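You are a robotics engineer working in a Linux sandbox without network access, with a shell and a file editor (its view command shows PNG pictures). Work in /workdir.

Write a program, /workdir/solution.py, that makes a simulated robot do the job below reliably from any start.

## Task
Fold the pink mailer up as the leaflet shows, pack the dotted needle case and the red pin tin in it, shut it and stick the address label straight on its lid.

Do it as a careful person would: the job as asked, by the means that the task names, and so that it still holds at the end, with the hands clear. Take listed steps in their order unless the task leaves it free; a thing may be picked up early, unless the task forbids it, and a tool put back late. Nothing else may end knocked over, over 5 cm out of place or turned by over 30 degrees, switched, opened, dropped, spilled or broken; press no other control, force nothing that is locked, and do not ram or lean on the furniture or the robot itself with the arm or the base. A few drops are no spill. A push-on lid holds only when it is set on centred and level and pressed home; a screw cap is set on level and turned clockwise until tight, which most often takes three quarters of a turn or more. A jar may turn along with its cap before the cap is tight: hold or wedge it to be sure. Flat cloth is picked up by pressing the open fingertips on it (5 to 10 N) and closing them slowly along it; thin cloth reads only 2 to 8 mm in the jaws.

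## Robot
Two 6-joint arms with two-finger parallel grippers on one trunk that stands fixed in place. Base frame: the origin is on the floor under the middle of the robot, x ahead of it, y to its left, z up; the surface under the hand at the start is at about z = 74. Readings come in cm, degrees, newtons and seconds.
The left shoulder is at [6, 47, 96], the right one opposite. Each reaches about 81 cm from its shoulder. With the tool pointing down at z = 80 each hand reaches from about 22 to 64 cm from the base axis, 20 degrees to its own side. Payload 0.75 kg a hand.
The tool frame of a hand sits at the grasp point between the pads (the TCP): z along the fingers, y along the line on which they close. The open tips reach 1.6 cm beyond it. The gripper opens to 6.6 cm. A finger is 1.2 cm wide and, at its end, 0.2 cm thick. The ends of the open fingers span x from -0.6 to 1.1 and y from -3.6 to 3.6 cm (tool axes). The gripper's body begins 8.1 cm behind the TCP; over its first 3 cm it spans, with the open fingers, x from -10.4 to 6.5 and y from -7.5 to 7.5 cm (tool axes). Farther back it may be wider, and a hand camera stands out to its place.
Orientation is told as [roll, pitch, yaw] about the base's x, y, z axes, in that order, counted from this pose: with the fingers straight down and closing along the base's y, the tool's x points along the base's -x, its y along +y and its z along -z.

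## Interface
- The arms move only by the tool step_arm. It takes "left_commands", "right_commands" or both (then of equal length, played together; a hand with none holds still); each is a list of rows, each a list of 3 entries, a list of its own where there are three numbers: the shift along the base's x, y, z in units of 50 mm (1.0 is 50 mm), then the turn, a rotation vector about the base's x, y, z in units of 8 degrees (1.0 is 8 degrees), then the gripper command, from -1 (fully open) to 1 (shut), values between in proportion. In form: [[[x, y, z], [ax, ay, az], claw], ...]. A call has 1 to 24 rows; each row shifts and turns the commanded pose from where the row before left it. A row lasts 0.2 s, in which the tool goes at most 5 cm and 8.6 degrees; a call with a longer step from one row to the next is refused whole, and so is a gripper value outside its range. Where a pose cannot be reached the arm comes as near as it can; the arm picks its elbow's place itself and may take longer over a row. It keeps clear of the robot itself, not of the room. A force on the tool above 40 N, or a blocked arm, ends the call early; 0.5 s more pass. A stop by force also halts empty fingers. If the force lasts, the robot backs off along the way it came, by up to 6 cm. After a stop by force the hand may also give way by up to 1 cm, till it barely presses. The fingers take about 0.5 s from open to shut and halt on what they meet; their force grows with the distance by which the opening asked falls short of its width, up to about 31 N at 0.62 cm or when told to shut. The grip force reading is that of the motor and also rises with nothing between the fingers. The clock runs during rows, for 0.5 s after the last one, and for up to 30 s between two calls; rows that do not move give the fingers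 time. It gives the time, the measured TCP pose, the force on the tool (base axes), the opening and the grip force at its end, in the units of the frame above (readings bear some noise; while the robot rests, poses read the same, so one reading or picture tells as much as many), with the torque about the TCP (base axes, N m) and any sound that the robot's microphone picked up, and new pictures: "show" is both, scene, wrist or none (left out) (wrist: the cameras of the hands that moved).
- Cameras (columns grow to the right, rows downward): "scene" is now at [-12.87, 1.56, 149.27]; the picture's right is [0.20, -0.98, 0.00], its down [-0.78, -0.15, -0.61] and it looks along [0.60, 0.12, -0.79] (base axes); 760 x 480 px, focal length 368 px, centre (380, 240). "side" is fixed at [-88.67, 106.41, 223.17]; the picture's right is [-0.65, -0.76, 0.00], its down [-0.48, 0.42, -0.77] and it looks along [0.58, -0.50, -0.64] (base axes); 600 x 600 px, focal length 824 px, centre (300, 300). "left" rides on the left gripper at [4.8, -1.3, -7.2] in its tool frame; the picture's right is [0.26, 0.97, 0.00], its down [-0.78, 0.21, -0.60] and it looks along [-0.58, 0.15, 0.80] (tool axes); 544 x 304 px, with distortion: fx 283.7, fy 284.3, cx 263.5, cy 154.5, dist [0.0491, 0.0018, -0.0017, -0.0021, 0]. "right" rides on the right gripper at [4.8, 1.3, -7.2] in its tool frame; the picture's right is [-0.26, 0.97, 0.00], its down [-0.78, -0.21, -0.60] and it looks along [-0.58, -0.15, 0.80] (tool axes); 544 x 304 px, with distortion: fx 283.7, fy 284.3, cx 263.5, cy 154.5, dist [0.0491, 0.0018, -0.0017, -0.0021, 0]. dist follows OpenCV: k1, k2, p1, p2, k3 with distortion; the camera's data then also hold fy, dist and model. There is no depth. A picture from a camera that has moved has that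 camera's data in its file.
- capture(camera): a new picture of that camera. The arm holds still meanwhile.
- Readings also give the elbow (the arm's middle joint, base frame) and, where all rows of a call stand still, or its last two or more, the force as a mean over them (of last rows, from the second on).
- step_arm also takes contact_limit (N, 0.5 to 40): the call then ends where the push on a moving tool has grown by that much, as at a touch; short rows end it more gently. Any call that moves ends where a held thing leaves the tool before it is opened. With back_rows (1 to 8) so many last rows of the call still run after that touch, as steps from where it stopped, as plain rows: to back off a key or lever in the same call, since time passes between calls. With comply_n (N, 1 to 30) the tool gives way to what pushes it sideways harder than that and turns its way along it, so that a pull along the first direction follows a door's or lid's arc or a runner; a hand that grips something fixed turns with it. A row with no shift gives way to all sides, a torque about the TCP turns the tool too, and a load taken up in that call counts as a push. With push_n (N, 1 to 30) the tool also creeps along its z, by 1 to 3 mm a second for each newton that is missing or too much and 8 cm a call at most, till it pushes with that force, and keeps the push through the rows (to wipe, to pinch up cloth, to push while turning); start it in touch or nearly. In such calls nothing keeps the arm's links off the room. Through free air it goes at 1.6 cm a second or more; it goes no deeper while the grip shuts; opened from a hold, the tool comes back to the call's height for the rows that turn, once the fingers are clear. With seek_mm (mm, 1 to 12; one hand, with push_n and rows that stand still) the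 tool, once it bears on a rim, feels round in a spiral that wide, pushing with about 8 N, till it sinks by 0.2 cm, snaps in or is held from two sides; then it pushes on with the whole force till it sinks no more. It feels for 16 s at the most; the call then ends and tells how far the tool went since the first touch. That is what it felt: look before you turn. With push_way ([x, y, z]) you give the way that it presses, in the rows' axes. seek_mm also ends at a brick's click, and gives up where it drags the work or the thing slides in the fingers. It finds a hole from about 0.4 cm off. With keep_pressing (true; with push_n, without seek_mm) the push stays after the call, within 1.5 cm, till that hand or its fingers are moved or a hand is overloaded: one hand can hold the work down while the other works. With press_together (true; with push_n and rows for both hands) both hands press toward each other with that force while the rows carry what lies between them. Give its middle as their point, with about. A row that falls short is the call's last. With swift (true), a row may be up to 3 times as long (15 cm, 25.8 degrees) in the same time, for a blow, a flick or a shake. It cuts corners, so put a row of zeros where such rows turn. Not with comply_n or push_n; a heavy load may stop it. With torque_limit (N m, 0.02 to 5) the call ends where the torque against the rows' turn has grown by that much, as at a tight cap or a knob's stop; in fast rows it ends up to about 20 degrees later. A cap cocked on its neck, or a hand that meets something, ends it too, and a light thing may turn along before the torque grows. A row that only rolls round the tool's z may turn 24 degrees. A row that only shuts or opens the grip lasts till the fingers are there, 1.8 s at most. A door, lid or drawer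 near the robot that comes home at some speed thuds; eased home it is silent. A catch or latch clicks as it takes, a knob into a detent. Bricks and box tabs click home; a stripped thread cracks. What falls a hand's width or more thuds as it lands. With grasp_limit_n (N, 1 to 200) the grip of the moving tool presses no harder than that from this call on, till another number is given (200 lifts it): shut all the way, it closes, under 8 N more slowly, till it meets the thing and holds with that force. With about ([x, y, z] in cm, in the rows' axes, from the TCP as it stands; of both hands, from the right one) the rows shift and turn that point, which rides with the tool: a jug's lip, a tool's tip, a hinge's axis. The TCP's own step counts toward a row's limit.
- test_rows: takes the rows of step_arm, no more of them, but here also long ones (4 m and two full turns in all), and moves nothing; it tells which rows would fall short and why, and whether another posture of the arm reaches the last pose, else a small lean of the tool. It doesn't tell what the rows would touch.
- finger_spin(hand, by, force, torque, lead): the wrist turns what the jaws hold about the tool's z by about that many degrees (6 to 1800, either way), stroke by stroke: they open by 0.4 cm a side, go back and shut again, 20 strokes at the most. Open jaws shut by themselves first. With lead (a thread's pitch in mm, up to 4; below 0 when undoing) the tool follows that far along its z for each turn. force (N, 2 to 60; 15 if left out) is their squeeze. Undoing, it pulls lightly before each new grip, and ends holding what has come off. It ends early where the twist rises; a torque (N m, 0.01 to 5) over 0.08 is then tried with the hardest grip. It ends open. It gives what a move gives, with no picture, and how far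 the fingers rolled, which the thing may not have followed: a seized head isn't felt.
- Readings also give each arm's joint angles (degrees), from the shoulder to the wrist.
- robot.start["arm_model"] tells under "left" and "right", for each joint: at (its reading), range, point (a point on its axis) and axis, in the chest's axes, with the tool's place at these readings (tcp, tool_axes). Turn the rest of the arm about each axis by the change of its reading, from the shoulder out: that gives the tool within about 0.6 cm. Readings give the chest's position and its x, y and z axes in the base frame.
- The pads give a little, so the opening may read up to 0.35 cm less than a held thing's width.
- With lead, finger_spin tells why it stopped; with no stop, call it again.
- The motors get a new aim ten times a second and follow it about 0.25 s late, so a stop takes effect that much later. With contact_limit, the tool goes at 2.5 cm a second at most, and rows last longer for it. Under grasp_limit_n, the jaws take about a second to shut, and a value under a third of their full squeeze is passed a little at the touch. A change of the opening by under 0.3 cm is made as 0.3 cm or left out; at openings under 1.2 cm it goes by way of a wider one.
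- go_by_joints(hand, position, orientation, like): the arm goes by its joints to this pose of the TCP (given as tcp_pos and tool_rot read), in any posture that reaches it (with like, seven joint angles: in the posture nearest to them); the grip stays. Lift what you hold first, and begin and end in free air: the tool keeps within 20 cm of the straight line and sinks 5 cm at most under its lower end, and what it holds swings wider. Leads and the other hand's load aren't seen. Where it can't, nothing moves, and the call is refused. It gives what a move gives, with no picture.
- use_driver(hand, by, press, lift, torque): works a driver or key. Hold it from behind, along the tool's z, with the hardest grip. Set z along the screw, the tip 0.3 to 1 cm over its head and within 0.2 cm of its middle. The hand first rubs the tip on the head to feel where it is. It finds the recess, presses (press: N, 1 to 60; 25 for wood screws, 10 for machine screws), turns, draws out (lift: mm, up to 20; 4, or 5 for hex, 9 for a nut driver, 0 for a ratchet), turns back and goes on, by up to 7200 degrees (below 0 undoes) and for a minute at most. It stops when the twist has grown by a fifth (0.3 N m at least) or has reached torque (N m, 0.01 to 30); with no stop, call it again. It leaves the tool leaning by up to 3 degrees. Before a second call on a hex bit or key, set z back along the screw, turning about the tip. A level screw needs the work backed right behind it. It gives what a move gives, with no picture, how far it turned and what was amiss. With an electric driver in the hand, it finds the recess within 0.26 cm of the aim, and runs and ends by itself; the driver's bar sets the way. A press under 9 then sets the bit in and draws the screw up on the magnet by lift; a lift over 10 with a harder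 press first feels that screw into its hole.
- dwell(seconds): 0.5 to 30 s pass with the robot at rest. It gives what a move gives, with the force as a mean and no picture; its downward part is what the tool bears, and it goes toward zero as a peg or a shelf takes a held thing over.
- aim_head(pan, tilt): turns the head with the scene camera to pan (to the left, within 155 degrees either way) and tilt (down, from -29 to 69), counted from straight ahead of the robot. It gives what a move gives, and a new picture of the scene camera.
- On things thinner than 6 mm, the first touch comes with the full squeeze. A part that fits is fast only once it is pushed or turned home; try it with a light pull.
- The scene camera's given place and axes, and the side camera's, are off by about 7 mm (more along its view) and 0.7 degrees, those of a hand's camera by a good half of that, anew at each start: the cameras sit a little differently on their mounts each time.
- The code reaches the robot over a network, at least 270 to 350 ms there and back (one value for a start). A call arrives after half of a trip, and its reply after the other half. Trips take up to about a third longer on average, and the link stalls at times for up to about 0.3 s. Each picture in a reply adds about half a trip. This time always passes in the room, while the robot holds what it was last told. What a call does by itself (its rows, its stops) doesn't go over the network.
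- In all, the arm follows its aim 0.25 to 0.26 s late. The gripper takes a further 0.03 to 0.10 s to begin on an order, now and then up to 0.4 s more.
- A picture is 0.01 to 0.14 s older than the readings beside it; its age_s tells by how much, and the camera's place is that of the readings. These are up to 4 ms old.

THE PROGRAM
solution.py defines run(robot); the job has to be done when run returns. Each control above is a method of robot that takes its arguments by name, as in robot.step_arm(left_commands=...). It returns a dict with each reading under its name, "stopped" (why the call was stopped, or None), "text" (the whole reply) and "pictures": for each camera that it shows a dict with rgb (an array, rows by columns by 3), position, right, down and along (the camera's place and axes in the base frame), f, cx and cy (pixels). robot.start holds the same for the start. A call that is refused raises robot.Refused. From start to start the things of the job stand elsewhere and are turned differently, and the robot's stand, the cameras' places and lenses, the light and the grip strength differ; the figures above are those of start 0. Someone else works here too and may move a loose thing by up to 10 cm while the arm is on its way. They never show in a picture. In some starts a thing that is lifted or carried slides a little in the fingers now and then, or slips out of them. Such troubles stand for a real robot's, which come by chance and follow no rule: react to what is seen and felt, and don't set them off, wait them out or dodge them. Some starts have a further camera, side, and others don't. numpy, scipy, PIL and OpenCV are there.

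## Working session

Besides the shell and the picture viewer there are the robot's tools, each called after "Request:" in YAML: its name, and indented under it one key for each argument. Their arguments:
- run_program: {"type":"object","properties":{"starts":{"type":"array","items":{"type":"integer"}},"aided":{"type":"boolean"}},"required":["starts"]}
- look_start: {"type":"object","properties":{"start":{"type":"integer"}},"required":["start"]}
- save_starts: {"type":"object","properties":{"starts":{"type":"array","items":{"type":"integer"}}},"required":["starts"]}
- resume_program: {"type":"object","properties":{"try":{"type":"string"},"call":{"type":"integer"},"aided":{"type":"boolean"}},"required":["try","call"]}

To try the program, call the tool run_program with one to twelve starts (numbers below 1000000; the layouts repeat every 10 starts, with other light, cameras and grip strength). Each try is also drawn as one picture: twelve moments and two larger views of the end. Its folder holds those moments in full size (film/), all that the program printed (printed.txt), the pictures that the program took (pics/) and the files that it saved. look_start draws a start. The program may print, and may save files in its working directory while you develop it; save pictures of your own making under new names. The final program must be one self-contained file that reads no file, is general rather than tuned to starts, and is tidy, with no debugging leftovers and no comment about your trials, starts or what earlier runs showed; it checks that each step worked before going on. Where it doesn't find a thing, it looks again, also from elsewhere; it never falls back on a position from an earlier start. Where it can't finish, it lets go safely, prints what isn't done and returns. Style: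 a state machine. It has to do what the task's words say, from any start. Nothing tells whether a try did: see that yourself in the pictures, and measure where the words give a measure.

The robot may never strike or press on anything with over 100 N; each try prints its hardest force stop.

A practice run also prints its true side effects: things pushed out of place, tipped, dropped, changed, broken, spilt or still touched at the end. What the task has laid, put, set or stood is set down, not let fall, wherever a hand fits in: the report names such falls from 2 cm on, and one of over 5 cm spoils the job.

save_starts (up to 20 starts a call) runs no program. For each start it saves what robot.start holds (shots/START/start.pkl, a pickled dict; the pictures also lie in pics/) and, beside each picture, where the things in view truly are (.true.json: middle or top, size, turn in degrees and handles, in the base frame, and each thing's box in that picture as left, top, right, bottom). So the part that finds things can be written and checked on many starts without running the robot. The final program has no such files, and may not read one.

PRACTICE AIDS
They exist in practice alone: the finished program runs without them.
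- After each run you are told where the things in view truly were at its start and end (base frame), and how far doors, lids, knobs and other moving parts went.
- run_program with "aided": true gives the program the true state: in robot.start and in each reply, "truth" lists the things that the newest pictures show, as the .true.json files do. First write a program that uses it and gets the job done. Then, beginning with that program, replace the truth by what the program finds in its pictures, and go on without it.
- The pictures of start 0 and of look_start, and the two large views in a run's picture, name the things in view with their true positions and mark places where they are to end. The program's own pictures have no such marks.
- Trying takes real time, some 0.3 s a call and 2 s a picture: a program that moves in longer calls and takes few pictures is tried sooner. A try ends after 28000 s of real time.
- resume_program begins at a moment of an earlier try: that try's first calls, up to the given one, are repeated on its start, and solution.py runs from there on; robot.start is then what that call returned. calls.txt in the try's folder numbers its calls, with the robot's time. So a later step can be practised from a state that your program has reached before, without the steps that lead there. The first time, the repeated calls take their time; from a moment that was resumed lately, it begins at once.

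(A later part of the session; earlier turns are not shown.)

```bash
cd /workdir; cat dev/geo.py dev/arm.py dev/room.py dev/model.py
```

```text
import re

import cv2
import numpy as np
from scipy import ndimage
from scipy.optimize import least_squares

HANDS = ("left", "right")
X, Y, Z = np.eye(3)
DOWN = np.diag([-1.0, 1.0, -1.0])       # tool axes at roll = pitch = yaw = 0
TIP = np.array([0.3, 0.0, 1.6])         # middle of the fingertips in the tool frame, cm
GAPE = 6.6                              # widest opening of the jaws, cm
OPEN, SHUT = -1.0, 1.0


# ---------------------------------------------------------------- geometry

def vec(*parts):
    return np.array(parts, float)


def unit(v):
    return np.asarray(v, float) / np.linalg.norm(v)


def turn(rotvec):
    """Rotation matrix of a rotation vector in degrees."""
    return cv2.Rodrigues(np.radians(np.asarray(rotvec, float)))[0]


def rotvec(R):
    """Rotation vector, in degrees, of a rotation matrix."""
    w = vec(R[2, 1] - R[1, 2], R[0, 2] - R[2, 0], R[1, 0] - R[0, 1]) / 2
    s, c = np.linalg.norm(w), (np.trace(R) - 1) / 2
    if s < 1e-6:
        return np.degrees(w if c > 0 else cv2.Rodrigues(R)[0].ravel())
    return np.degrees(w / s * np.arctan2(s, c))


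def from_rpy(rpy):
    return turn(Z * rpy[2]) @ turn(Y * rpy[1]) @ turn(X * rpy[0]) @ DOWN


def to_rpy(R):
    M = R @ DOWN.T
    return np.degrees([np.arctan2(M[2, 1], M[2, 2]), -np.arcsin(M[2, 0]), np.arctan2(M[1, 0], M[0, 0])])


def aim(z, x):
    """Tool axes with the fingers along z and the hand camera on the side of x."""
    z = unit(z)
    x = unit(x - z * (x @ z))
    return np.column_stack([x, np.cross(z, x), z])


def orthonormal(M):
    U, _, Vt = np.linalg.svd(np.asarray(M, float))
    return U @ Vt


def wrap(angle):
    return (angle + 180) % 360 - 180


def sin(angle):
    return np.sin(np.radians(angle))


def cos(angle):
    return np.cos(np.radians(angle))


def jaws(width):
    """Gripper command for an opening in cm."""
    return float(np.clip(1 - 2 * width / GAPE, -1, 1))


# -------------------------------------------------------------------- arms

JOINTS = [0, 1, 3, 4, 5, 6]                             # the joints that move
PLAY = vec(0.14, 0.78, 0.43, 0.2, 0.2, 0.16)            # lag by friction, degrees
STIFFNESS = vec(1.2, 4.6, 4.0, 0.8, 1.5, 0.2)           # N m per degree


class Stopped(Exception):
    """The robot broke off a move."""


class Arm:
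    """One arm: its kinematics, its last reading and what it has been told.

    Poses are those of the point between the fingertips. The joints truly
    stand at their readings plus `offset`, which the hand camera measures.
    """

    def __init__(self, name, start):
        model, chest = start["arm_model"][name], vec(*start["chest position"])
        self.name = name
        self.side = 1 if name == "left" else -1
        self.zero = np.array(model["at"])[JOINTS]
        self.limits = np.array(model["range"])[JOINTS]
        self.points = np.array(model["point"])[JOINTS] + chest
        self.axes = np.array([unit(a) for a in np.array(model["axis"])[JOINTS]])
        self.home_R = orthonormal(np.array(model["tool_axes"]).T)
        self.home_tip = model["tcp"] + chest + self.home_R @ TIP
        self.offset = np.zeros(6)
        self.read(start)
        self.grip = jaws(self.width)
        self.goal, self.told, self.lead = self.q.copy(), self.q.copy(), np.zeros(6)
        self.push, self.trust = np.zeros(3), 0.0

    def forward(self, q):
        """Fingertip place, tool axes and Jacobian (per degree) at these angles."""
        R, t, points, axes = np.eye(3), np.zeros(3), [], []
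        for point, axis, angle in zip(self.points, self.axes, q - self.zero):
            points.append(R @ point + t)
            axes.append(R @ axis)
            Q = turn(axis * angle)
            t, R = t + R @ (point - Q @ point), R @ Q
        tip, axes = R @ self.home_tip + t, np.array(axes)
        return tip, R @ self.home_R, np.vstack([np.radians(np.cross(axes, tip - points).T), axes.T])

    def inverse(self, tip, R, q):
        """Angles near q for a pose, and by how much they miss it."""
        for _ in range(40):
            at, axes, J = self.forward(q)
            miss = np.r_[tip - at, rotvec(R @ axes.T)]
            if np.abs(miss).max() < 3e-3:
                break
            step = np.linalg.solve(J.T @ J + 1e-4 * np.eye(6), J.T @ miss)
            q = np.clip(q + step * min(1, 15 / np.abs(step).max()), *self.limits.T)
        return q, np.abs(miss).max()

    def read(self, reply):
        R = from_rpy(reply[self.name + "_tool_rot"])
        tip = reply[self.name + "_tcp_pos"] + R @ TIP
        self.q = self.inverse(tip, R, np.array(reply[self.name + "_joint angles"])[JOINTS])[0]
        self.force = vec(*reply[self.name + "_force"])
        self.width = reply[self.name + "_gripper_width"]

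    def pose(self, q=None):
        return self.forward((self.q if q is None else q) + self.offset)[:2]

    @property
    def tip(self):
        return self.pose()[0]

    @property
    def aimed(self):
        return self.pose(self.goal)

    def solve(self, tip, R, near):
        q, miss = self.inverse(tip, R, near + self.offset)
        return q - self.offset, miss

    def posture(self, tip, R):
        """Angles for a pose with the elbow up and the wrist least twisted, and their miss."""
        waist = self.side * np.degrees(np.arctan2(self.points[0][1] - tip[1], tip[0] - self.points[0][0]))
        found = [self.solve(tip, R, vec(waist, 35, 80, 0, 70, roll)) for roll in (-110, 0, 110)]
        return min(found, key=lambda option: option[1] + 1e-4 * np.abs(option[0][3:]).sum())

    def swing_to(self, tip, R):
        """Waypoints on a straight line to a pose, the wrist turning the way that its joints allow."""
        start, q = self.aimed[0], self.posture(tip, R)[0]
        parts = int(np.ceil(np.abs(q - self.goal).max() / 30 + 1e-6))
        return [Way(start + (tip - start) * k / parts, self.pose(self.goal + (q - self.goal) * k / parts)[1])
                for k in range(1, parts + 1)]

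    def tcp(self, q):
        tip, R, _ = self.forward(q)
        return tip - R @ TIP, R

    def bracing(self, q, push):
        """Joint offsets with which the tool exerts this force."""
        return np.degrees(self.forward(q)[2][:3].T @ push) / 100 / STIFFNESS


class Way:
    """A waypoint; what is left out stays. `push`, a force to exert there, ends when the hand moves on."""

    def __init__(self, tip=None, R=None, grip=None, push=None, rows=1):
        self.tip, self.R, self.grip, self.push, self.rows = tip, R, grip, push, rows


class Body:
    """Plays waypoints on both arms, leading each joint by its friction lag."""

    def __init__(self, robot):
        self.robot = robot
        self.left, self.right = self.arms = [Arm(name, robot.start) for name in HANDS]
        self.reply = robot.start

    def other(self, arm):
        return self.right if arm is self.left else self.left

    def note(self, reply):
        self.reply = reply
        for arm in self.arms:
            arm.read(reply)
        return reply

    @staticmethod
    def spread(paths, step, swing):
        """Cuts lists of waypoints into rows that run together."""
        rows = {arm: [] for arm in paths}
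        last = {arm: (*arm.aimed, arm.grip, arm.push) for arm in paths}
        longest = max(len(ways) for ways in paths.values())
        for ways in zip(*(ways + [Way()] * (longest - len(ways)) for ways in paths.values())):
            legs, count = {}, 1
            for arm, way in zip(paths, ways):
                tip, R, grip, push = last[arm]
                last[arm] = (tip if way.tip is None else way.tip, R if way.R is None else way.R,
                             grip if way.grip is None else way.grip,
                             push * (way.tip is None) if way.push is None else way.push)
                push = push * (way.tip is None or way.push is not None)
                legs[arm] = tip, last[arm][0] - tip, R, rotvec(last[arm][1] @ R.T), push
                count = max(count, way.rows, np.linalg.norm(legs[arm][1]) / step, np.linalg.norm(legs[arm][3]) / swing)
            count = int(np.ceil(count - 0.01))
            for arm, (tip, shift, R, twist, push) in legs.items():
                rows[arm] += [(tip + shift * k, turn(twist * k) @ R, last[arm][2], push + (last[arm][3] - push) * k)
                              for k in np.arange(1, count + 1) / count]
        return rows

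    def move(self, paths, step=3.0, swing=6.0, free=True, leading=20, holding=False, show=None, **options):
        """Runs {arm: [Way, ...]}; False where a hand fell short or met what it was feeling for.

        Unless a hand is `holding` something, the move goes on when card slides off the fingers.
        """
        plans = {}
        for arm, rows in self.spread(paths, step, swing).items():
            goal, lead, plans[arm] = arm.goal, arm.lead, []
            braced = goal + arm.bracing(goal, arm.push)
            for tip, R, grip, push in rows:
                goal, before = arm.solve(tip, R, goal)[0], braced
                braced = goal + arm.bracing(goal, push)
                lead = np.clip(lead + leading * (braced - before), -PLAY, PLAY)
                plans[arm].append((braced + lead, grip, goal, lead, push))
        slips = 0
        while any(plans.values()):
            plans, done = self.limit_steps(plans), 24
            pictures = {"show": show} if show and all(len(plan) <= 24 for plan in plans.values()) else {}
            if not self.send({arm: plan[:24] for arm, plan in plans.items()}, {**options, **pictures}):
                stop = self.reply["stopped"] or ""
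                if "held thing" in stop and not holding and slips < 6:
                    done, slips = int(re.search(r"row (\d+)|$", stop).group(1) or 1) - 1, slips + 1
                elif stop and ("contact_limit" not in options or "held thing" in stop):
                    raise Stopped(stop)
                else:
                    return False
            plans = {arm: plan[done:] for arm, plan in plans.items()}
        for arm in paths if free else ():
            if not arm.push.any():
                arm.told = arm.told + (1 - arm.trust) * (arm.q - arm.goal)
                arm.trust = 0.6
        return True

    @staticmethod
    def limit_steps(plans):
        """Splits rows that the leads have made longer than a row may be."""
        split = {arm: [] for arm in plans}
        for entries in zip(*plans.values()):
            before = {arm: split[arm][-1][0] if split[arm] else arm.told for arm in plans}
            parts = 1
            for arm, entry in zip(plans, entries):
                (p0, R0), (p1, R1) = arm.tcp(before[arm]), arm.tcp(entry[0])
                parts = max(parts, np.linalg.norm(p1 - p0) / 4.7, np.linalg.norm(rotvec(R1 @ R0.T)) / 8.2)
            parts = int(np.ceil(parts))
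            for arm, (told, *rest) in zip(plans, entries):
                split[arm] += [(before[arm] + (told - before[arm]) * k / parts, *rest) for k in range(1, parts + 1)]
        return split

    def send(self, plans, options):
        commands, poses = {}, {}
        for arm, plan in plans.items():
            poses[arm] = [arm.tcp(q) for q in [arm.told] + [entry[0] for entry in plan]]
            commands[arm.name + "_commands"] = [
                [((p1 - p0) / 5).tolist(), (rotvec(R1 @ R0.T) / 8).tolist(), float(entry[1])]
                for (p0, R0), (p1, R1), entry in zip(poses[arm], poses[arm][1:], plan)]
        reply = self.note(self.robot.step_arm(**commands, **options))
        short = reply["stopped"] or "out of reach" in reply["text"]
        row = re.search(r"in row (\d+).*row's line", reply["stopped"] or "")
        for arm, plan in plans.items():
            k = min(int(row.group(1)), len(plan)) if row else len(plan)
            arm.told, arm.grip, arm.goal, arm.lead, arm.push = plan[k - 1]
            if row:
                (p0, _), (p1, R) = poses[arm][k - 1:k + 1]
                way = (p1 - p0) / max(np.linalg.norm(p1 - p0), 1e-6)
                p1 = p1 + way * ((arm.tcp(arm.q)[0] - p1) @ way)
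                arm.told = arm.inverse(p1 + R @ TIP, R, arm.q)[0]
            elif short:
                arm.told = arm.q.copy()
            if short:
                arm.goal, arm.lead, arm.push = arm.q.copy(), np.clip(arm.told - arm.q, -PLAY, PLAY), np.zeros(3)
            if short or "push_n" in options:
                arm.trust = 0.0
        for arm in self.arms if short else ():
            if arm not in plans:
                arm.goal, arm.told, arm.lead, arm.push = arm.q.copy(), arm.q.copy(), np.zeros(6), np.zeros(3)
        return not short

    def grip(self, arm, grip, limit=None):
        """Works the jaws alone and waits for them."""
        options = {} if limit is None else {"grasp_limit_n": limit}
        arm.grip = grip
        self.note(self.robot.step_arm(**{arm.name + "_commands": [[[0, 0, 0], [0, 0, 0], grip]]}, **options))

    def go(self, arm, *ways, **options):
        return self.move({arm: list(ways)}, **options)

    def insist(self, arm, *ways):
        """Runs a way out of contact, taking it up again from its second point if the robot breaks it off."""
        try:
            self.go(arm, *ways)
        except Stopped:
            self.go(arm, *ways[1:])

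    def touch(self, arm, shift, limit=4.0):
        """Moves slowly until the hand meets something; True if it did."""
        return not self.go(arm, Way(arm.aimed[0] + shift), step=0.3, free=False, leading=0, contact_limit=limit)


# --------------------------------------------------------------- clearance

def hull(tip, R, width=GAPE):
    """Points on a hand that stands at this pose."""
    points = [(x, side * (width / 2 + 0.2 * back), back) for side in (-1, 1) for back in range(0, 10, 2)
              for x in (-0.6 - 0.35 * back, 0.6 + 0.15 * back)]
    points += [(x, y, back) for x in (-3, 2.3) for y in np.linspace(-7.5, 7.5, 9) for back in (9.7, 12)]
    points += [(x, y, back) for y in (-2.3, 0, 2.3) for x, back in (
        (4, 8.3), (6.2, 8.3), (6.2, 10.3), (-6, 13), (-8.7, 11.5), (-10.6, 12.3), (-9.7, 14.5), (-6, 15.5))]
    points += [(x, y, back) for x in (-3, 3) for y in (-3, 3) for back in range(14, 27, 3)]
    return tip + (np.array(points) * (1, 1, -1)) @ R.T


def gap(points, others):
    return float(np.sqrt(((points[:, None] - others) ** 2).sum(-1).min()))


def ease(arm, tip, R):
    """Degrees by which a pose keeps the joints off their ends and the wrist off straight."""
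    q, miss = arm.posture(tip, R)
    return float(min(np.abs(q[:, None] - arm.limits).min(), abs(q[4])) - 20 * miss)


def clearance(points, blocks):
    """Least distance of these points from boxes given as (low corner, high corner)."""
    return min(float(np.linalg.norm(np.maximum(np.maximum(low - points, points - high), 0), axis=1).min())
               for low, high in blocks)

# ------------------------------------------------------------------ mailer
# Card coordinates, cm: u along the base's long side, v towards the lid.

SKIN = 0.14                             # half the card's thickness
HALF_U, HALF_V = 8.3, 5.15              # the base, from its middle to the creases
WALL, EAR_U, EAR, LID, TUCK = 5.46, 7.95, 4.72, 9.88, 4.82
RIM_U, INNER_U, FLAP_U, WING_U, WING = 13.85, 14.52, 19.69, 7.25, 4.49


def blank_panels():
    """name: (parent, a point of the crease, the way out from it, outline)."""
    def whole(half):
        return half + [(-u, v) for u, v in half[::-1]]

    def strip(u0, v0, u1, v1):
        return [(u0, -v0), (u1, -v1), (u1, v1), (u0, v0)]

    panels = {
        "base": (None, (0, 0), (0, 1), whole([(8.3, -5.15), (8.3, 5.15)])),
        "front": ("base", (0, -5.15), (0, -1), whole([(7.95, -5.15), (7.95, -10.6), (1.15, -10.6), (0.6, -9.65)])),
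        "back": ("base", (0, 5.15), (0, 1), whole([(7.95, 5.15), (7.95, 10.62)])),
        "lid": ("back", (0, 10.62), (0, 1), whole([(7.25, 10.62), (7.25, 20.5)])),
        "tuck": ("lid", (0, 20.5), (0, 1), whole([(6.72, 20.5), (6.7, 23.58), (6.03, 24.75), (4.9, 25.32)])),
    }
    ear = [(7.95, 5.42), (12.67, 5.42), (12.68, 8.8), (10.17, 10.27), (7.95, 10.4)]
    wing = [(7.25, 10.75), (9.03, 11.47), (10.52, 13.04), (11.73, 15.0), (11.74, 18.27), (7.25, 19.85)]
    for s in (1, -1):
        for kind, parent, u, outline in (
                ("outer", "base", HALF_U, strip(HALF_U, 5.3, RIM_U, 5.3)),
                ("rim", ("outer", s), RIM_U, strip(RIM_U, 4.9, INNER_U, 4.87)),
                ("inner", ("rim", s), INNER_U, strip(INNER_U, 4.87, FLAP_U, 4.58)),
                ("front ear", "front", EAR_U, [(u, -v) for u, v in ear]),
                ("back ear", "back", EAR_U, ear),
                ("wing", "lid", WING_U, wing)):
            panels[kind, s] = (parent, (s * u, 0), (s, 0), [(s * a, b) for a, b in outline])
    return panels


PANELS = blank_panels()
NAMES = list(PANELS)
CREASES = NAMES[1:]


def inside_outline(outline, point):
    return cv2.pointPolygonTest(np.float32(outline), (float(point[0]), float(point[1])), False) > 0


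def edge_samples():
    """Points along all panel edges: panel, place, outward normal, and if it is a cut."""
    rows = []
    for k, name in enumerate(NAMES):
        outline = np.array(PANELS[name][3], float)
        kin = [p[3] for other, p in PANELS.items() if name == p[0] or other == PANELS[name][0]]
        for a, b in zip(outline, np.roll(outline, -1, axis=0)):
            length = np.linalg.norm(b - a)
            normal = vec(b[1] - a[1], a[0] - b[0]) / length
            normal *= -1 if inside_outline(outline, (a + b) / 2 + 0.05 * normal) else 1
            for along in np.linspace(0.3, length - 0.3, int(length / 0.45)) if length > 1 else ():
                point = a + (b - a) * along / length
                rows.append((k, *point, 0, *normal, 0, not any(inside_outline(o, point + 0.05 * normal) for o in kin)))
    rows = np.array(rows, float)
    return rows[:, 0].astype(int), rows[:, 1:4], rows[:, 4:7], rows[:, 7] > 0


def panel_chart():
    """Which panel lies at each point of the flat blank, 20 cells to the cm."""
    chart = np.full((760, 840), -1, np.int16)
    for k, name in enumerate(NAMES):
        cv2.fillPoly(chart, [np.round((np.array(PANELS[name][3]) + (21, 12)) * 20).astype(np.int32)], k)
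    return chart


EDGE_PANEL, EDGE_POINT, EDGE_NORMAL, EDGE_CUT = edge_samples()
CHART = panel_chart()
RIMS = {name: np.concatenate([np.linspace((*a, 0), (*b, 0), 5) for a, b in zip(outline, outline[1:] + outline[:1])])
        for name, (_, _, _, outline) in PANELS.items()}


class Mailer:
    """The mailer in one shape: place and yaw of its base, and its crease angles."""

    def __init__(self, place, yaw, angles):
        self.place, self.yaw, self.angle = np.array(place, float), float(yaw), dict(zip(CREASES, angles))
        self.R = turn(Z * yaw)
        self.u, self.v = self.R[:, 0], self.R[:, 1]
        self.frames, self.hinges, self.chains = {"base": (self.R, self.place)}, {}, {"base": []}
        for name in CREASES:
            parent, point, out, _ = PANELS[name]
            (R, t), point, axis = self.frames[parent], vec(*point, 0), np.cross(vec(*out, 0), Z)
            Q = turn(axis * self.angle[name])
            self.frames[name] = R @ Q, t + R @ (point - Q @ point)
            self.hinges[name] = R @ point + t, R @ axis
            self.chains[name] = self.chains[parent] + [name]

    def bent(self, angles):
        return Mailer(self.place, self.yaw, [angles.get(name, self.angle[name]) for name in CREASES])

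    def at(self, u, v, z=0.0, panel="base"):
        """Where a point given in card coordinates is."""
        R, t = self.frames[panel]
        return R @ vec(u, v, z) + t

    def way(self, u, v, z):
        """A direction given in the base's axes."""
        return self.R @ vec(u, v, z)

    def local(self, point):
        return (point - self.place) @ self.R

    def edges(self):
        """Edge samples in the room: place, outward normal, normal of the face."""
        R = np.array([self.frames[name][0] for name in NAMES])[EDGE_PANEL]
        t = np.array([self.frames[name][1] for name in NAMES])[EDGE_PANEL]
        return np.einsum("nij,nj->ni", R, EDGE_POINT) + t, np.einsum("nij,nj->ni", R, EDGE_NORMAL), R[:, :, 2]

    def cast(self, origin, rays):
        """How far along each ray the first panel lies (inf for none), and which it is."""
        depth, panel = np.full(rays.shape[:-1], np.inf), np.full(rays.shape[:-1], -1)
        for k, name in enumerate(NAMES):
            R, t = self.frames[name]
            start, way = (origin - t) @ R, rays @ R
            far = (np.copysign(SKIN, start[2]) - start[2]) / np.where(np.abs(way[..., 2]) < 1e-6, 1e-6, way[..., 2])
            column = np.clip((start[0] + far * way[..., 0] + 21) * 20 + 0.5, 0, 839).astype(int)
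            row = np.clip((start[1] + far * way[..., 1] + 12) * 20 + 0.5, 0, 759).astype(int)
            hit = (CHART[row, column] == k) & (far > 0) & (far < depth)
            depth[hit], panel[hit] = far[hit], k
        return depth, panel
```

```bash
cd /workdir; cat dev/sight.py dev/base.py dev/dbg.py dev/e24.py dev/mk.sh dev/o.sh
```

```text
# ------------------------------------------------------------------- sight

# What the open fingers cover in the left hand's picture; the right is its mirror image.
FINGER_MASK = ([(-20, 50), (186, 52), (186, 112), (82, 310), (-20, 310)],
               [(334, 142), (352, 96), (550, 190), (550, 310), (366, 310)])

# Parts of the state that the pictures correct.
JOINT = {"left": np.arange(0, 6), "right": np.arange(12, 18)}
MOUNT = {"left": np.arange(6, 12), "right": np.arange(18, 24), "scene": np.arange(24, 30)}
SHAKE = {"left": np.arange(30, 36), "right": np.arange(36, 42), "scene": np.arange(42, 48)}
POSE, ANGLES = np.arange(48, 52), 52 + np.arange(len(CREASES))
CREASE = dict(zip(CREASES, ANGLES))
FITS = 0.72                             # share of the mailer's edges that a picture must confirm


def pinkness(rgb):
    """High on pink card; about zero on grey, white, wood and strong red."""
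    r, g, b = cv2.GaussianBlur(np.float32(rgb), (0, 0), 0.9).transpose(2, 0, 1)
    return np.clip(r - g - 1.5 * np.clip(g - b - 0.06 * r, 0, None) - 4 * np.clip(0.52 * r - g, 0, None), 0, None)


def lookup(image, pixels):
    flat = np.float32(pixels).reshape(-1, 2)
    return ndimage.map_coordinates(image, flat.T[::-1], order=1, mode="nearest").reshape(pixels.shape[:-1])


class View:
    """A picture, with the camera's pose as read and as corrected."""

    def __init__(self, name, picture, arm=None):
        self.name, self.arm, self.rgb = name, arm, np.asarray(picture["rgb"])
        self.focal = vec(picture["f"], picture.get("fy", picture["f"]))
        self.middle = vec(picture["cx"], picture["cy"])
        self.dist = np.array(picture.get("dist", np.zeros(5)), float)
        self.size = vec(*self.rgb.shape[1::-1])
        self.place = vec(*picture["position"])
        self.R = orthonormal([picture["right"], picture["down"], picture["along"]]).T
        self.q = None if arm is None else arm.q.copy()
        tip, R = (np.zeros(3), np.eye(3)) if arm is None else arm.forward(self.q)[:2]
        self.mount = (self.place - tip) @ R, R.T @ self.R
        self.clear = np.zeros(self.rgb.shape[:2], np.float32)
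        self.clear[3:-3, 3:-3] = 1
        for outline in FINGER_MASK if arm else ():
            mirrored = [(x if arm.side > 0 else 530 - x, y) for x, y in outline]
            cv2.fillPoly(self.clear, [np.int32([(-50 if x < 0 else 600 if x > 530 else x, y) for x, y in mirrored])], 0)
        pink = pinkness(self.rgb)
        strong = pink[pink > 24]
        self.pink = np.clip(pink / (np.median(strong) if strong.size > 500 else 50), 0, 1.3)
        self.cell = 4 if arm else 2
        self.card = cv2.resize((2 * np.clip(2 * self.pink - 0.4, 0, 1) - 1) * self.clear,
                               tuple(np.int32(self.size // self.cell)), interpolation=cv2.INTER_AREA)

    def correct(self, state):
        """Puts the camera where the state says that it truly was."""
        if self.arm is None:
            self.tip, self.tool = np.zeros(3), np.eye(3)
        else:
            self.tip, self.tool, self.jacobian = self.arm.forward(self.q + state[JOINT[self.name]])
        error = state[MOUNT[self.name]] + state[SHAKE[self.name]]
        self.place = self.tip + self.tool @ (self.mount[0] + error[:3])
        self.R = self.tool @ turn(error[3:]) @ self.mount[1]

    def project(self, points):
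        seen = (points - self.place) @ self.R
        x, y = np.moveaxis(seen[..., :2] / np.maximum(seen[..., 2:], 1e-2), -1, 0)
        k1, k2, p1, p2, _ = self.dist
        r2 = np.minimum(x * x + y * y, 4)
        k = 1 + r2 * (k1 + r2 * k2)
        return np.stack([x * k + 2 * p1 * x * y + p2 * (r2 + 2 * x * x),
                         y * k + 2 * p2 * x * y + p1 * (r2 + 2 * y * y)], -1) * self.focal + self.middle

    def rays(self, pixels):
        plain = (np.asarray(pixels, float) - self.middle) / self.focal
        plain = cv2.undistortPoints(plain.reshape(-1, 1, 2), np.eye(3), self.dist).reshape(plain.shape)
        rays = np.concatenate([plain, np.ones_like(plain[..., :1])], -1) @ self.R.T
        return rays / np.linalg.norm(rays, axis=-1, keepdims=True)

    def on_plane(self, pixels, height):
        rays = self.rays(pixels)
        return self.place + rays * (height - self.place[2]) / np.minimum(rays[..., 2:], -1e-3)

    def outline(self, box, panels=None):
        """The mailer's edges that should show: samples, places, pixels and normals in the picture."""
        points, out, face = box.edges()
        index = np.arange(len(points)) if panels is None else np.flatnonzero(np.isin(EDGE_PANEL, panels))
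        points, out, face = points[index], out[index], face[index]
        sight = points - self.place
        sight /= np.linalg.norm(sight, axis=1, keepdims=True)
        facing = (face * sight).sum(1)
        points = points - SKIN * np.sign(facing)[:, None] * face + 0.1 * ~EDGE_CUT[index, None] * out
        pixels = self.project(points)
        along = self.project(points + 0.05 * np.cross(face, out)) - pixels
        normals = along[:, ::-1] * (1, -1) / (np.linalg.norm(along, axis=1, keepdims=True) + 1e-9)
        normals *= np.sign(((self.project(points + 0.05 * out) - pixels) * normals).sum(1))[:, None]
        good = (lookup(self.clear, pixels) > 0.9) & (np.abs(facing) > 0.2) & ((points - self.place) @ self.R[:, 2] > 4)
        if not good.any():
            return index[good], points[good], pixels[good], normals[good]
        index, points, pixels, normals, out, sight = (a[good] for a in (index, points, pixels, normals, out, sight))
        _, panel = box.cast(self.place, self.rays(pixels + np.multiply.outer([-2.5, 3], normals)))
        band = EDGE_CUT[index] & ((out * sight).sum(1) < -0.3) & (self.arm is not None)
        good = (panel[0] == EDGE_PANEL[index]) & ((panel[1] < 0) | band)
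        return index[good], points[good], pixels[good], normals[good]

    def steps(self, pixels, normals, shifts):
        """By how much the pink falls off across each edge, at these shifts along its normal."""
        at = pixels[:, None] + normals[:, None] * np.asarray(shifts, float)[:, None]
        before, after = (lookup(self.pink, at + normals[:, None] * d) for d in (-1.25, 1.25))
        return (before - after) * (before > 0.3) * (lookup(self.clear, at) > 0.9)

    def agreement(self, box, panels=None):
        """Of the edges that should show: how many do, and how many there are."""
        _, _, pixels, normals = self.outline(box, panels)
        return int((self.steps(pixels, normals, (-2, -1, 0, 1, 2)).max(1) > 0.15).sum()), len(pixels)

    def silhouette(self, box, names=NAMES):
        image = np.zeros_like(self.card)
        for name in names:
            R, t = box.frames[name]
            points = RIMS[name] @ R.T + t
            points = points[(points - self.place) @ self.R[:, 2] > 1]
            if len(points) > 2:
                pixels = np.clip((self.project(points) + 0.5) / self.cell - 0.5, -2000, 2000)
                cv2.fillPoly(image, [np.int32(pixels * 8)], 1, shift=3)
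        return image

    def match(self, box, reach):
        """The shift in pixels, up to reach, at which the mailer covers the pink best, and its score."""
        shape, pad = self.silhouette(box), int(reach / self.cell)
        ring = cv2.dilate(shape, np.ones((9, 9))) - shape
        score = cv2.matchTemplate(np.pad(self.card, pad), shape - ring, cv2.TM_CCORR) / max((shape + ring).sum(), 1)
        row, column = np.unravel_index(score.argmax(), score.shape)
        return vec(column - pad, row - pad) * self.cell, float(score.max())


class Belief:
    """Kalman filter over the arms' and cameras' errors and the mailer's pose and creases."""

    def __init__(self, arms):
        self.arms = arms
        self.state = np.zeros(ANGLES[-1] + 1)
        self.state[POSE] = 36, 0, 75, -90
        sigma = np.full(len(self.state), 0.3)
        for hand in HANDS:
            sigma[JOINT[hand]], sigma[MOUNT[hand]] = (1, 1, 1, 2.5, 2.5, 2.5), (0.4, 0.3, 0.4, 0.4, 0.4, 0.4)
        sigma[MOUNT["scene"]], sigma[POSE] = (0.7, 0.7, 0.9, 0.6, 0.6, 0.6), (3, 3, 0.5, 5)
        self.cover = np.diag(sigma ** 2)

    def copy(self):
        twin = Belief(self.arms)
        twin.state, twin.cover = self.state.copy(), self.cover.copy()
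        return twin

    @staticmethod
    def shape(state):
        return Mailer(state[POSE[:3]], state[POSE[3]], state[ANGLES])

    @property
    def box(self):
        return self.shape(self.state)

    def assume(self, index, value, sigma):
        self.state[index] = value
        self.cover[index, :] = self.cover[:, index] = 0
        self.cover[index, index] = np.square(sigma)

    def expect(self, angles):
        """Takes creases to stand at {name: (angle, doubt)}; an angle of None stays as it is."""
        for name, (angle, doubt) in angles.items():
            self.assume(CREASE[name], self.state[CREASE[name]] if angle is None else angle, doubt)

    def loosen(self, shift, twist):
        """The mailer may have moved by about this much."""
        self.cover[POSE, POSE] += np.square([shift, shift, 0, twist])

    def sigma(self, name):
        return float(np.sqrt(self.cover[CREASE[name], CREASE[name]]))

    def slopes(self, view, box, index, points, normals):
        """How far each part of the state moves each edge in the picture."""
        pixels = view.project(points)
        slope = np.stack([((view.project(points + 0.01 * e) - pixels) * normals).sum(1) for e in np.eye(3)], 1) / 0.01
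        H = np.zeros((len(points), len(self.state)))

        def torque(about):
            return np.radians(np.cross(points - about, slope))

        H[:, MOUNT[view.name]] = H[:, SHAKE[view.name]] = -np.hstack([slope @ view.tool, torque(view.place) @ view.tool])
        if view.arm is not None:
            H[:, JOINT[view.name]] = -np.hstack([slope, torque(view.tip)]) @ view.jacobian
        H[:, POSE] = np.column_stack([slope, torque(box.place) @ Z])
        for name, (point, axis) in box.hinges.items():
            carried = np.array([name in box.chains[other] for other in NAMES])[EDGE_PANEL[index]]
            H[:, CREASE[name]] = carried * (torque(point) @ axis)
        return H

    def misses(self, view, box, reach):
        """How far each edge lies from the nearest step in the picture, and the slopes of those that have one."""
        index, points, pixels, normals = view.outline(box)
        shifts = np.arange(-reach, reach + 0.1, 0.5)
        steps = view.steps(pixels, normals, shifts)
        peak = (steps >= np.roll(steps, 1, 1)) & (steps > np.roll(steps, -1, 1)) & (steps > 0.13)
        peak[:, [0, -1]] = False
        found = peak.any(1)
        best = (peak * np.minimum(steps, 0.45) / (1 + (shifts / reach) ** 2)).argmax(1)[found]
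        a, b, c = (steps[found][np.arange(len(best)), best + d] for d in (-1, 0, 1))
        return (shifts[best] + 0.25 * (a - c) / (a - 2 * b + c - 1e-9),
                self.slopes(view, box, index[found], points[found], normals[found]))

    def fit(self, views, state, reaches):
        """Pulls the state onto the edges in the pictures; gives it with its covariance."""
        total = prior = np.linalg.inv(self.cover)
        for reach in reaches:
            parts, box = [], self.shape(state)
            for view in views:
                view.correct(state)
                parts.append(self.misses(view, box, reach if view.arm else 0.5 * reach + 0.5))
            miss, H = (np.concatenate(part) for part in zip(*parts))
            step = np.zeros(len(state))
            for width in (reach, reach / 2, reach / 3, reach / 4):
                weight = 1 / (1 + ((miss - H @ step) / max(width, 1)) ** 2) ** 2 / (1 + reach / 4) ** 2
                total = prior + H.T @ (weight[:, None] * H)
                step = np.linalg.solve(total, H.T @ (weight * miss) + prior @ (self.state - state))
            state = state + step
        for view in views:
            view.correct(state)
        return state, np.linalg.inv(total)

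    def matched(self, views, twist, reach):
        """The likeliest state in which the mailer, turned by twist, covers the pink in the pictures."""
        state = self.state.copy()
        state[POSE[3]] += twist
        for reach in (reach, 16):
            box, H, shifts = self.shape(state), [], []
            for view in views:
                view.correct(state)
                index, points, _, _ = view.outline(box)
                if len(index) > 12:
                    H += [self.slopes(view, box, index, points, np.tile(e, (len(index), 1))).mean(0) for e in np.eye(2)]
                    shifts += list(view.match(box, reach)[0])
            if H:
                H = np.array(H)
                state += self.cover @ H.T @ np.linalg.solve(H @ self.cover @ H.T + 16 * np.eye(len(H)), shifts)
        return state

    def sweep(self, views, box, name):
        """The angle of one crease at which its panels fit the pictures best."""
        moving = [other for other in NAMES if name in box.chains[other]]
        panels = [NAMES.index(other) for other in moving]
        spare = [view.card * (1 - view.silhouette(box, set(NAMES) - set(moving))) for view in views]

        def score(angle):
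            bent, total = box.bent({name: angle}), 0.0
            for view, pink in zip(views, spare):
                _, _, pixels, normals = view.outline(bent, panels)
                total += (np.clip(view.steps(pixels, normals, (-2, 0, 2)).max(1) / 0.3, 0, 1) - 0.35).sum()
                total += 0.1 * (view.silhouette(bent, moving) * pink).sum()
            return total - min(((angle - self.state[CREASE[name]]) / max(self.sigma(name), 4)) ** 2, 9)

        rough = max(np.r_[np.arange(-42 if "ear" in name[0] else 0, 121, 6.0), box.angle[name]], key=score)
        return max(rough + np.arange(-4.0, 5, 2), key=score)

    @staticmethod
    def agreement(views, box, panels=None):
        return np.sum([view.agreement(box, panels) for view in views], axis=0)

    def settle(self, views, state):
        """Fits the pictures from a rough state, seeking out creases that are in doubt; gives the share that agrees."""
        state = self.fit(views, state, (18, 12, 8, 5))[0]
        for name in CREASES:
            box = self.shape(state)
            agree, count = self.agreement(views, box, [NAMES.index(name)])
            if agree < 0.5 * count - 2 or (self.sigma(name) > 4 and agree < 0.7 * count + 2):
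                state[CREASE[name]] = angle = self.sweep(views, box, name)
                if abs(angle - self.state[CREASE[name]]) > 2 * self.sigma(name):
                    self.assume(CREASE[name], angle, 5)
        self.state, self.cover = self.fit(views, state, (7, 5, 4, 3, 3))
        agree, count = self.agreement(views, self.box)
        return agree / max(count, 40)

    def observe(self, views, twists=(0,), reach=50):
        """Takes in pictures of the mailer, if they fit it; gives the share of its edges that agree."""
        for view in views:
            self.assume(SHAKE[view.name], 0, (0.06, 0.06, 0.06, 0.1, 0.1, 0.1) if view.arm else 0.02)
        best, share = self, 0.0
        for twist in twists:
            trial = self.copy()
            found = trial.settle(views, trial.matched(views, twist, reach))
            if found > share:
                best, share = trial, found
            if share > 0.88:
                break
        if share > FITS:
            self.state, self.cover = best.state, best.cover
            for arm in self.arms:
                arm.offset = self.state[JOINT[arm.name]]
        return share

    def search(self, view, span=180):
        """Finds the mailer, in the shape that it is taken to have, anywhere in the head's picture."""
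        view.correct(self.state)
        state = self.state.copy()
        for span, step in ((span, 10), (9, 3)):
            tries = []
            for yaw in state[POSE[3]] + np.arange(-span, span, step):
                box = Mailer(state[POSE[:3]], yaw, state[ANGLES])
                shift, score = view.match(box, 120)
                tries.append((score, yaw, *view.on_plane(view.project(box.place) + shift, box.place[2])[:2]))
            _, yaw, x, y = max(tries)
            state[POSE[[0, 1, 3]]] = x, y, wrap(yaw)
        self.assume(POSE[[0, 1, 3]], state[POSE[[0, 1, 3]]], (2, 2, 5))
        return self.observe([view], reach=12)

# --------------------------------------------------------------------- job

class Failed(Exception):
    """A step did not work and cannot be mended."""


def leaning(up, x):
    """Tool axes for a hand that stands along `up` from its fingertips."""
    return aim(-np.asarray(up, float), x)


def gaze(arm, target, R, distance):
    """Where the fingertips go for the hand camera to have the target between them."""
    return target - distance * R @ vec(-0.45, 0.13 * arm.side, 0.88)


class Base(Body):
    def __init__(self, robot):
        super().__init__(robot)
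        self.belief = Belief(self.arms)
        self.blocks = [(vec(-30, -70, 70), vec(18, 70, 83.3))]

    @property
    def box(self):
        return self.belief.box

    def report(self, *words):
        pass

    def view(self, name):
        """The newest picture of a camera, taken now if the last move gave none."""
        picture = self.reply.get("pictures", {}).get(name)
        if picture is None:
            picture = self.robot.capture(camera=name)["pictures"][name]
        view = View(name, picture, {arm.name: arm for arm in self.arms}.get(name))
        view.correct(self.belief.state)
        return view

    def rest_pose(self, arm):
        return vec(33, 27 * arm.side, 97), leaning(Z, -X)

    def travel(self, poses, grip=None, **options):
        """Takes hands to {arm: (tip, R)} on straight lines and lets them settle."""
        paths = {arm: arm.swing_to(*pose) + [Way(rows=1)] for arm, pose in poses.items()}
        for ways in paths.values():
            ways[0].grip = grip
        return self.move(paths, step=4.5, swing=8, **options)

    def survey(self):
        self.travel({arm: self.rest_pose(arm) for arm in self.arms}, OPEN)
        self.note(self.robot.aim_head(pan=0, tilt=52))
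        print("head", self.belief.search(self.view("scene")), self.belief.state[POSE])

    def calibrate(self):
        place = self.box.place
        for lean, x, out in ((vec(0, 0.5, 1), -X, 4), (vec(-0.1, 0.1, 1), Y, 13), (vec(0.1, 0.2, 1), X, 11),
                             (vec(0.35, 0.6, 1), Y, 6), (vec(-0.3, -0.1, 1), -X, 12)):
            poses = {}
            for arm in self.arms:
                mirror = vec(1, arm.side, 1)
                R = leaning(lean * mirror, x * mirror)
                tip = gaze(arm, place + (2, out * arm.side, 0), R, 14)
                poses[arm] = vec(tip[0], arm.side * max(arm.side * tip[1], 12 + arm.side * place[1]), max(tip[2], 86)), R
            self.travel(poses, show="wrist")
            self.report("calibrate", [round(self.belief.observe([self.view(arm.name)], reach=60), 2) for arm in self.arms])
ARM_MODEL={'left': {'at': [42.39, 14.3, 0.0, 82.33, 0.0, 84.36, 42.16], 'range': [[-175.0, 175.0], [-104.0, 70.0], [0.0, 0.0], [2.0, 178.0], [-175.0, 175.0], [-105.0, 126.0], [-175.0, 175.0]], 'point': [[6.0, 47.0, -4.8], [6.0, 47.0, 0.0], [6.0, 47.0, 0.0], [15.73, 38.11, 27.6], [30.41, 24.72, 25.29], [37.74, 18.02, 24.14], [37.61, 18.15, 13.66]], 'axis': [[0.0, 0.0, -1.0], [0.6742, 0.7386, 0.0], [0.0, 0.0, 0.0], [0.6742, 0.7386, 0.0], [-0.7336, 0.6697, 0.1155], [0.6742, 0.7386, 0.0], [0.0128, -0.0117, 0.9999]], 'slides': [False, False, False, False, False, False, False], 'tcp': [37.49, 18.26, 4.16], 'tool_axes': [[-0.9999, 0.0032, 0.0121], [0.0033, 0.9999, 0.0116], [-0.012, 0.0117, -0.9999]]}, 'right': {'at': [51.75, 15.18, 0.0, 77.61, 0.17, 88.13, 51.47], 'range': [[-175.0, 175.0], [-104.0, 70.0], [0.0, 0.0], [2.0, 178.0], [-175.0, 175.0], [-105.0, 126.0], [-175.0, 175.0]], 'point': [[6.0, -47.0, -4.81], [6.0, -47.0, 0.0], [6.0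, -47.0, 0.0], [14.42, -36.32, 27.39], [26.79, -20.63, 26.42], [32.97, -12.79, 25.93], [32.84, -12.9, 15.46]], 'axis': [[0.0, 0.0, 1.0], [-0.7853, 0.6191, 0.0], [0.0, 0.0, 0.0], [-0.7853, 0.6191, 0.0], [0.6184, 0.7844, -0.0487], [-0.7852, 0.6192, 0.003], [-0.0123, -0.0108, -0.9999]], 'slides': [False, False, False, False, False, False, False], 'tcp': [32.73, -13.0, 5.96], 'tool_axes': [[-0.9999, -0.0038, 0.0116], [-0.004, 0.9999, -0.0107], [-0.0115, -0.0108, -0.9999]]}}
import time,pickle
np.set_printoptions(precision=2,suppress=True,linewidth=200)
LOG=[];T={}
KNOWN={'t','taken','chest position','chest axes','head pan, tilt'}|{h+'_'+k for h in HANDS for k in ['tcp_pos','tool_rot','force','wrist_torque','gripper_width','gripper_force','joint angles','elbow']}
class Spy:
    def __init__(s,r): s.r=r; s.start=dict(r.start); print('model' if 'arm_model' in s.start else 'nomodel',end=' '); s.start.setdefault('arm_model',ARM_MODEL); s.Refused=r.Refused; s.log('start',r.start,{})
    def log(s,n,r,k):
        T['now']=set()
        for t in r.get('truth') or []: T[t['name']]=t; T['now'].add(t['name'])
        LOG.append({a:(v if a!='pictures' else {c:{a:b for a,b in p.items() if a!='rgb'} for c,p in v.items()}) for a,v in r.items()}); LOG[-1].update(real=time.time(),call=n,args=k)
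        for l in r['text'].split('\n'):
            if l.split(':')[0] in KNOWN or any(w in l for w in('joints allow','mean force','still pressing','changed by as much','stops so far')): continue
            print('   !',len(LOG)-1,l[:200])
        return r
    def __getattr__(s,n): return lambda **k:s.log(n,getattr(s.r,n)(**k),k)
def tstate():
    if 'pink mailer' not in T: return ''
    m=T['pink mailer']; ab=lambda n:''.join(w[0] for w in n.split()[2:]).upper()
    return f"M{m['centre']}{m['yaw']:.0f}/{m['tilt']} "+' '.join(f"{ab(n)}={T[n]['now']:.0f}" for n in sorted(T['now']) if 'now' in T[n] and abs(T[n]['now'])>1.5)
def tframe():
    m=T['pink mailer']; c=vec(*m['centre']); c[2]=74.9; y=m['yaw']
    return c,vec(cos(y),sin(y),0),vec(-sin(y),cos(y),0)
def run(robot):
    import sys,traceback
    old=sys.stdout; sys.stdout=open('out.txt','w'); t0=time.time()
    try: main(Spy(robot))
    except Exception as e: print('EXC',repr(e),[(f.name,f.lineno) for f in traceback.extract_tb(e.__traceback__)[1:]])
    finally:
        print('real',round(time.time()-t0)); sys.stdout.close(); sys.stdout=old
        pickle.dump(LOG,open('log.pkl','wb'))
class Job(Folder):
    def report(self,*w):
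        print(*w, '|',tstate()) if T else print(*w)
        if w[0]=='look':
            b=self.box; print('     n',len(LOG)-1,'t',round(self.reply['t']),b.place,round(b.yaw,1),{short(n):round(a) for n,a in b.angle.items() if abs(a)>2})
def short(n): return n if isinstance(n,str) else 'LR'[n[1]>0]+''.join(w[0] for w in n[0].split())
OFFSET=[0]
def save(j,stage):
    if 'DRY' in globals(): return
    last=max(i for i,r in enumerate(LOG) if r['call']!='capture')
    extra={k:v for k,v in vars(j).items() if k not in('robot','left','right','arms','reply','belief')}
    pickle.dump(dict(t=j.reply['t'],tip=j.reply['left_tcp_pos'],stage=stage,call=last+OFFSET[0],state=j.belief.state,cover=j.belief.cover,arms=[dict(vars(a)) for a in j.arms],extra=extra),open(f'ck{stage}_{last+OFFSET[0]}.pkl','wb'))
def restore(j):
    import base64,zlib
    if 'DRY' in globals() or j.reply['t']<1: return None
    c=min(pickle.loads(zlib.decompress(base64.b64decode(CK))),key=lambda c:abs(c['t']-j.reply['t'])+np.abs(np.subtract(c['tip'],j.reply['left_tcp_pos'])).sum())
    j.belief.state,j.belief.cover=c['state'],c['cover']; vars(j).update(c['extra']); OFFSET[0]=c['call']
    for a,v in zip(j.arms,c['arms']): vars(a).update(v)
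    print('restored',c['stage'],c['call'],c['t'],j.reply['t']); return c['stage']
LAB={0:(40.8,-29.2),1:(44.5,-31.7),2:(36.1,-26.8),3:(36.9,-27),4:(36.9,-32.4),5:(47.1,-37.9),6:(36.5,-32.8),7:(40.8,-32.6),8:(41.8,-37.1),9:(46.9,-28)}
def dry_main(robot): main(robot,which(robot))
def main(robot,n=None):
    j=Job(robot); dry='DRY' in globals(); stage=restore(j)
    if stage is None:
        j.n=n=which(robot.r) if n is None else n; lx,ly=LAB[n%10]; j.blocks.append((vec(lx-1.5,ly-6,70),vec(lx+10.5,ly+6,82.4)))
        j.survey(); j.calibrate(); stage=0
    n=j.n; lx,ly=LAB[n%10]; ear=('back ear',-1)
    def need(ok,what):
        if not ok: raise Failed(what)
    def raised(name): return j.box.angle[name]+(j.box.angle['rim',name[1]] if name[0]=='inner' else 0)>11
    def place():
        for k in range(4):
            b=j.box; goal=vec(35.5 if n%10 not in(5,9) else 37,max(ly+32,-2 if n%10==5 else -9),b.place[2])
            name,aside=(ear,7.1) if j.lift_plan(j.left,ear,7.1)[0]>3.6 else (('inner',-1),0)
            if not raised(name) and not j.lift_edge(j.left,name,aside) and not dry: j.look(); continue
            ok=j.take_flap(name,aside) or dry; b=j.box
            if ok:
                j.travel({j.right:j.rest_pose(j.right)})
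                j.drag(j.left,[(b.place+(goal-b.place)*min(1.6*k,1),b.yaw+(-90-b.yaw)*k) for k in np.linspace(0,1,6)[1:]])
            j.grip(j.left,jaws(4.5)); j.leave(j.left); j.look({name:(43 if name==ear else 22,8),**({} if name==ear else {('outer',-1):(8,6)})},1.5,5)
            if ok and name==ear: return
        need(0,'place')
    def lifts():
        for k in range(3):
            todo=[t for t in ((j.right,'front',3.2),(j.right,('inner',1),0),(j.left,('inner',-1),0)) if not raised(t[1])]
            if not todo: return
            for arm,name,aside in todo:
                ok=j.lift_edge(arm,name,aside)
                if dry: j.belief.state[CREASE[name]]=17
                elif not ok: break
                if name!='front': j.travel({arm:j.look_pose(1 if arm is j.right else -1)})
            j.look()
        need(0,'lifts')
    def front(): j.bend_front(150); j.look({'front':(91,8),('front ear',1):(-15,10),('front ear',-1):(-15,10)}); need(j.box.angle['front']>70,'front')
    def back(): j.bend_back(162); j.look({'back':(84,8),ear:(3,10),('back ear',1):(-3,4),'lid':(-3,6),'front':(None,5)},1.5,6); need(j.box.angle['back']>70,'back')
    def ears(s):
        j.bend_ears(s,[('back ear',s),('front ear',s)]); j.look({'back':(None,4),'front':(None,4),('wing',s):(0,4)})
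        need(min(j.box.angle['back ear',s],j.box.angle['front ear',s])>55,'ears')
    def side(s):
        j.raise_side(s); j.roll_side(s); j.look({('outer',s):(90,8),('rim',s):(90,6),('inner',s):(90,8),('back ear',s):(90,2),('front ear',s):(90,2),'back':(None,4),'front':(None,4)},1.5,5)
        need('DRY' in globals() or T['pink mailer %s inner wall'%('left' if s<0 else 'right')]['now']>85 and T['pink mailer %s outer wall'%('left' if s<0 else 'right')]['now']>80,'side')
        need(min(j.box.angle['outer',s],j.box.angle['inner',s],j.box.angle['rim',s])>75,'side')
    steps=[place,lifts,front,back,lambda:ears(-1),lambda:ears(1),lambda:side(-1),lambda:side(1)]
    for k in range(stage,len(steps)):
        print('## stage',k); steps[k](); save(j,k+1)
#!/bin/bash
cd /workdir; python3 dev/build.py geo.py arm.py room.py model.py sight.py base.py fold.py dbg.py "$@"
#!/bin/bash
# newest run's outputs; G=regex of lines to drop
n=$(ls runs | tail -1 | cut -d_ -f1); for d in runs/${1:-$n}_*; do echo "== $d"; sed -e 's/np.float64//g; s/, 75\.[01]\]/]/; s/  */ /g; s/\[ /[/g' $d/out.txt | grep -v "^calibrate\|^ File\|^ *\^\|^Traceback${G:+\|$G}" | cut -c1-${W:-200}; done; date
```

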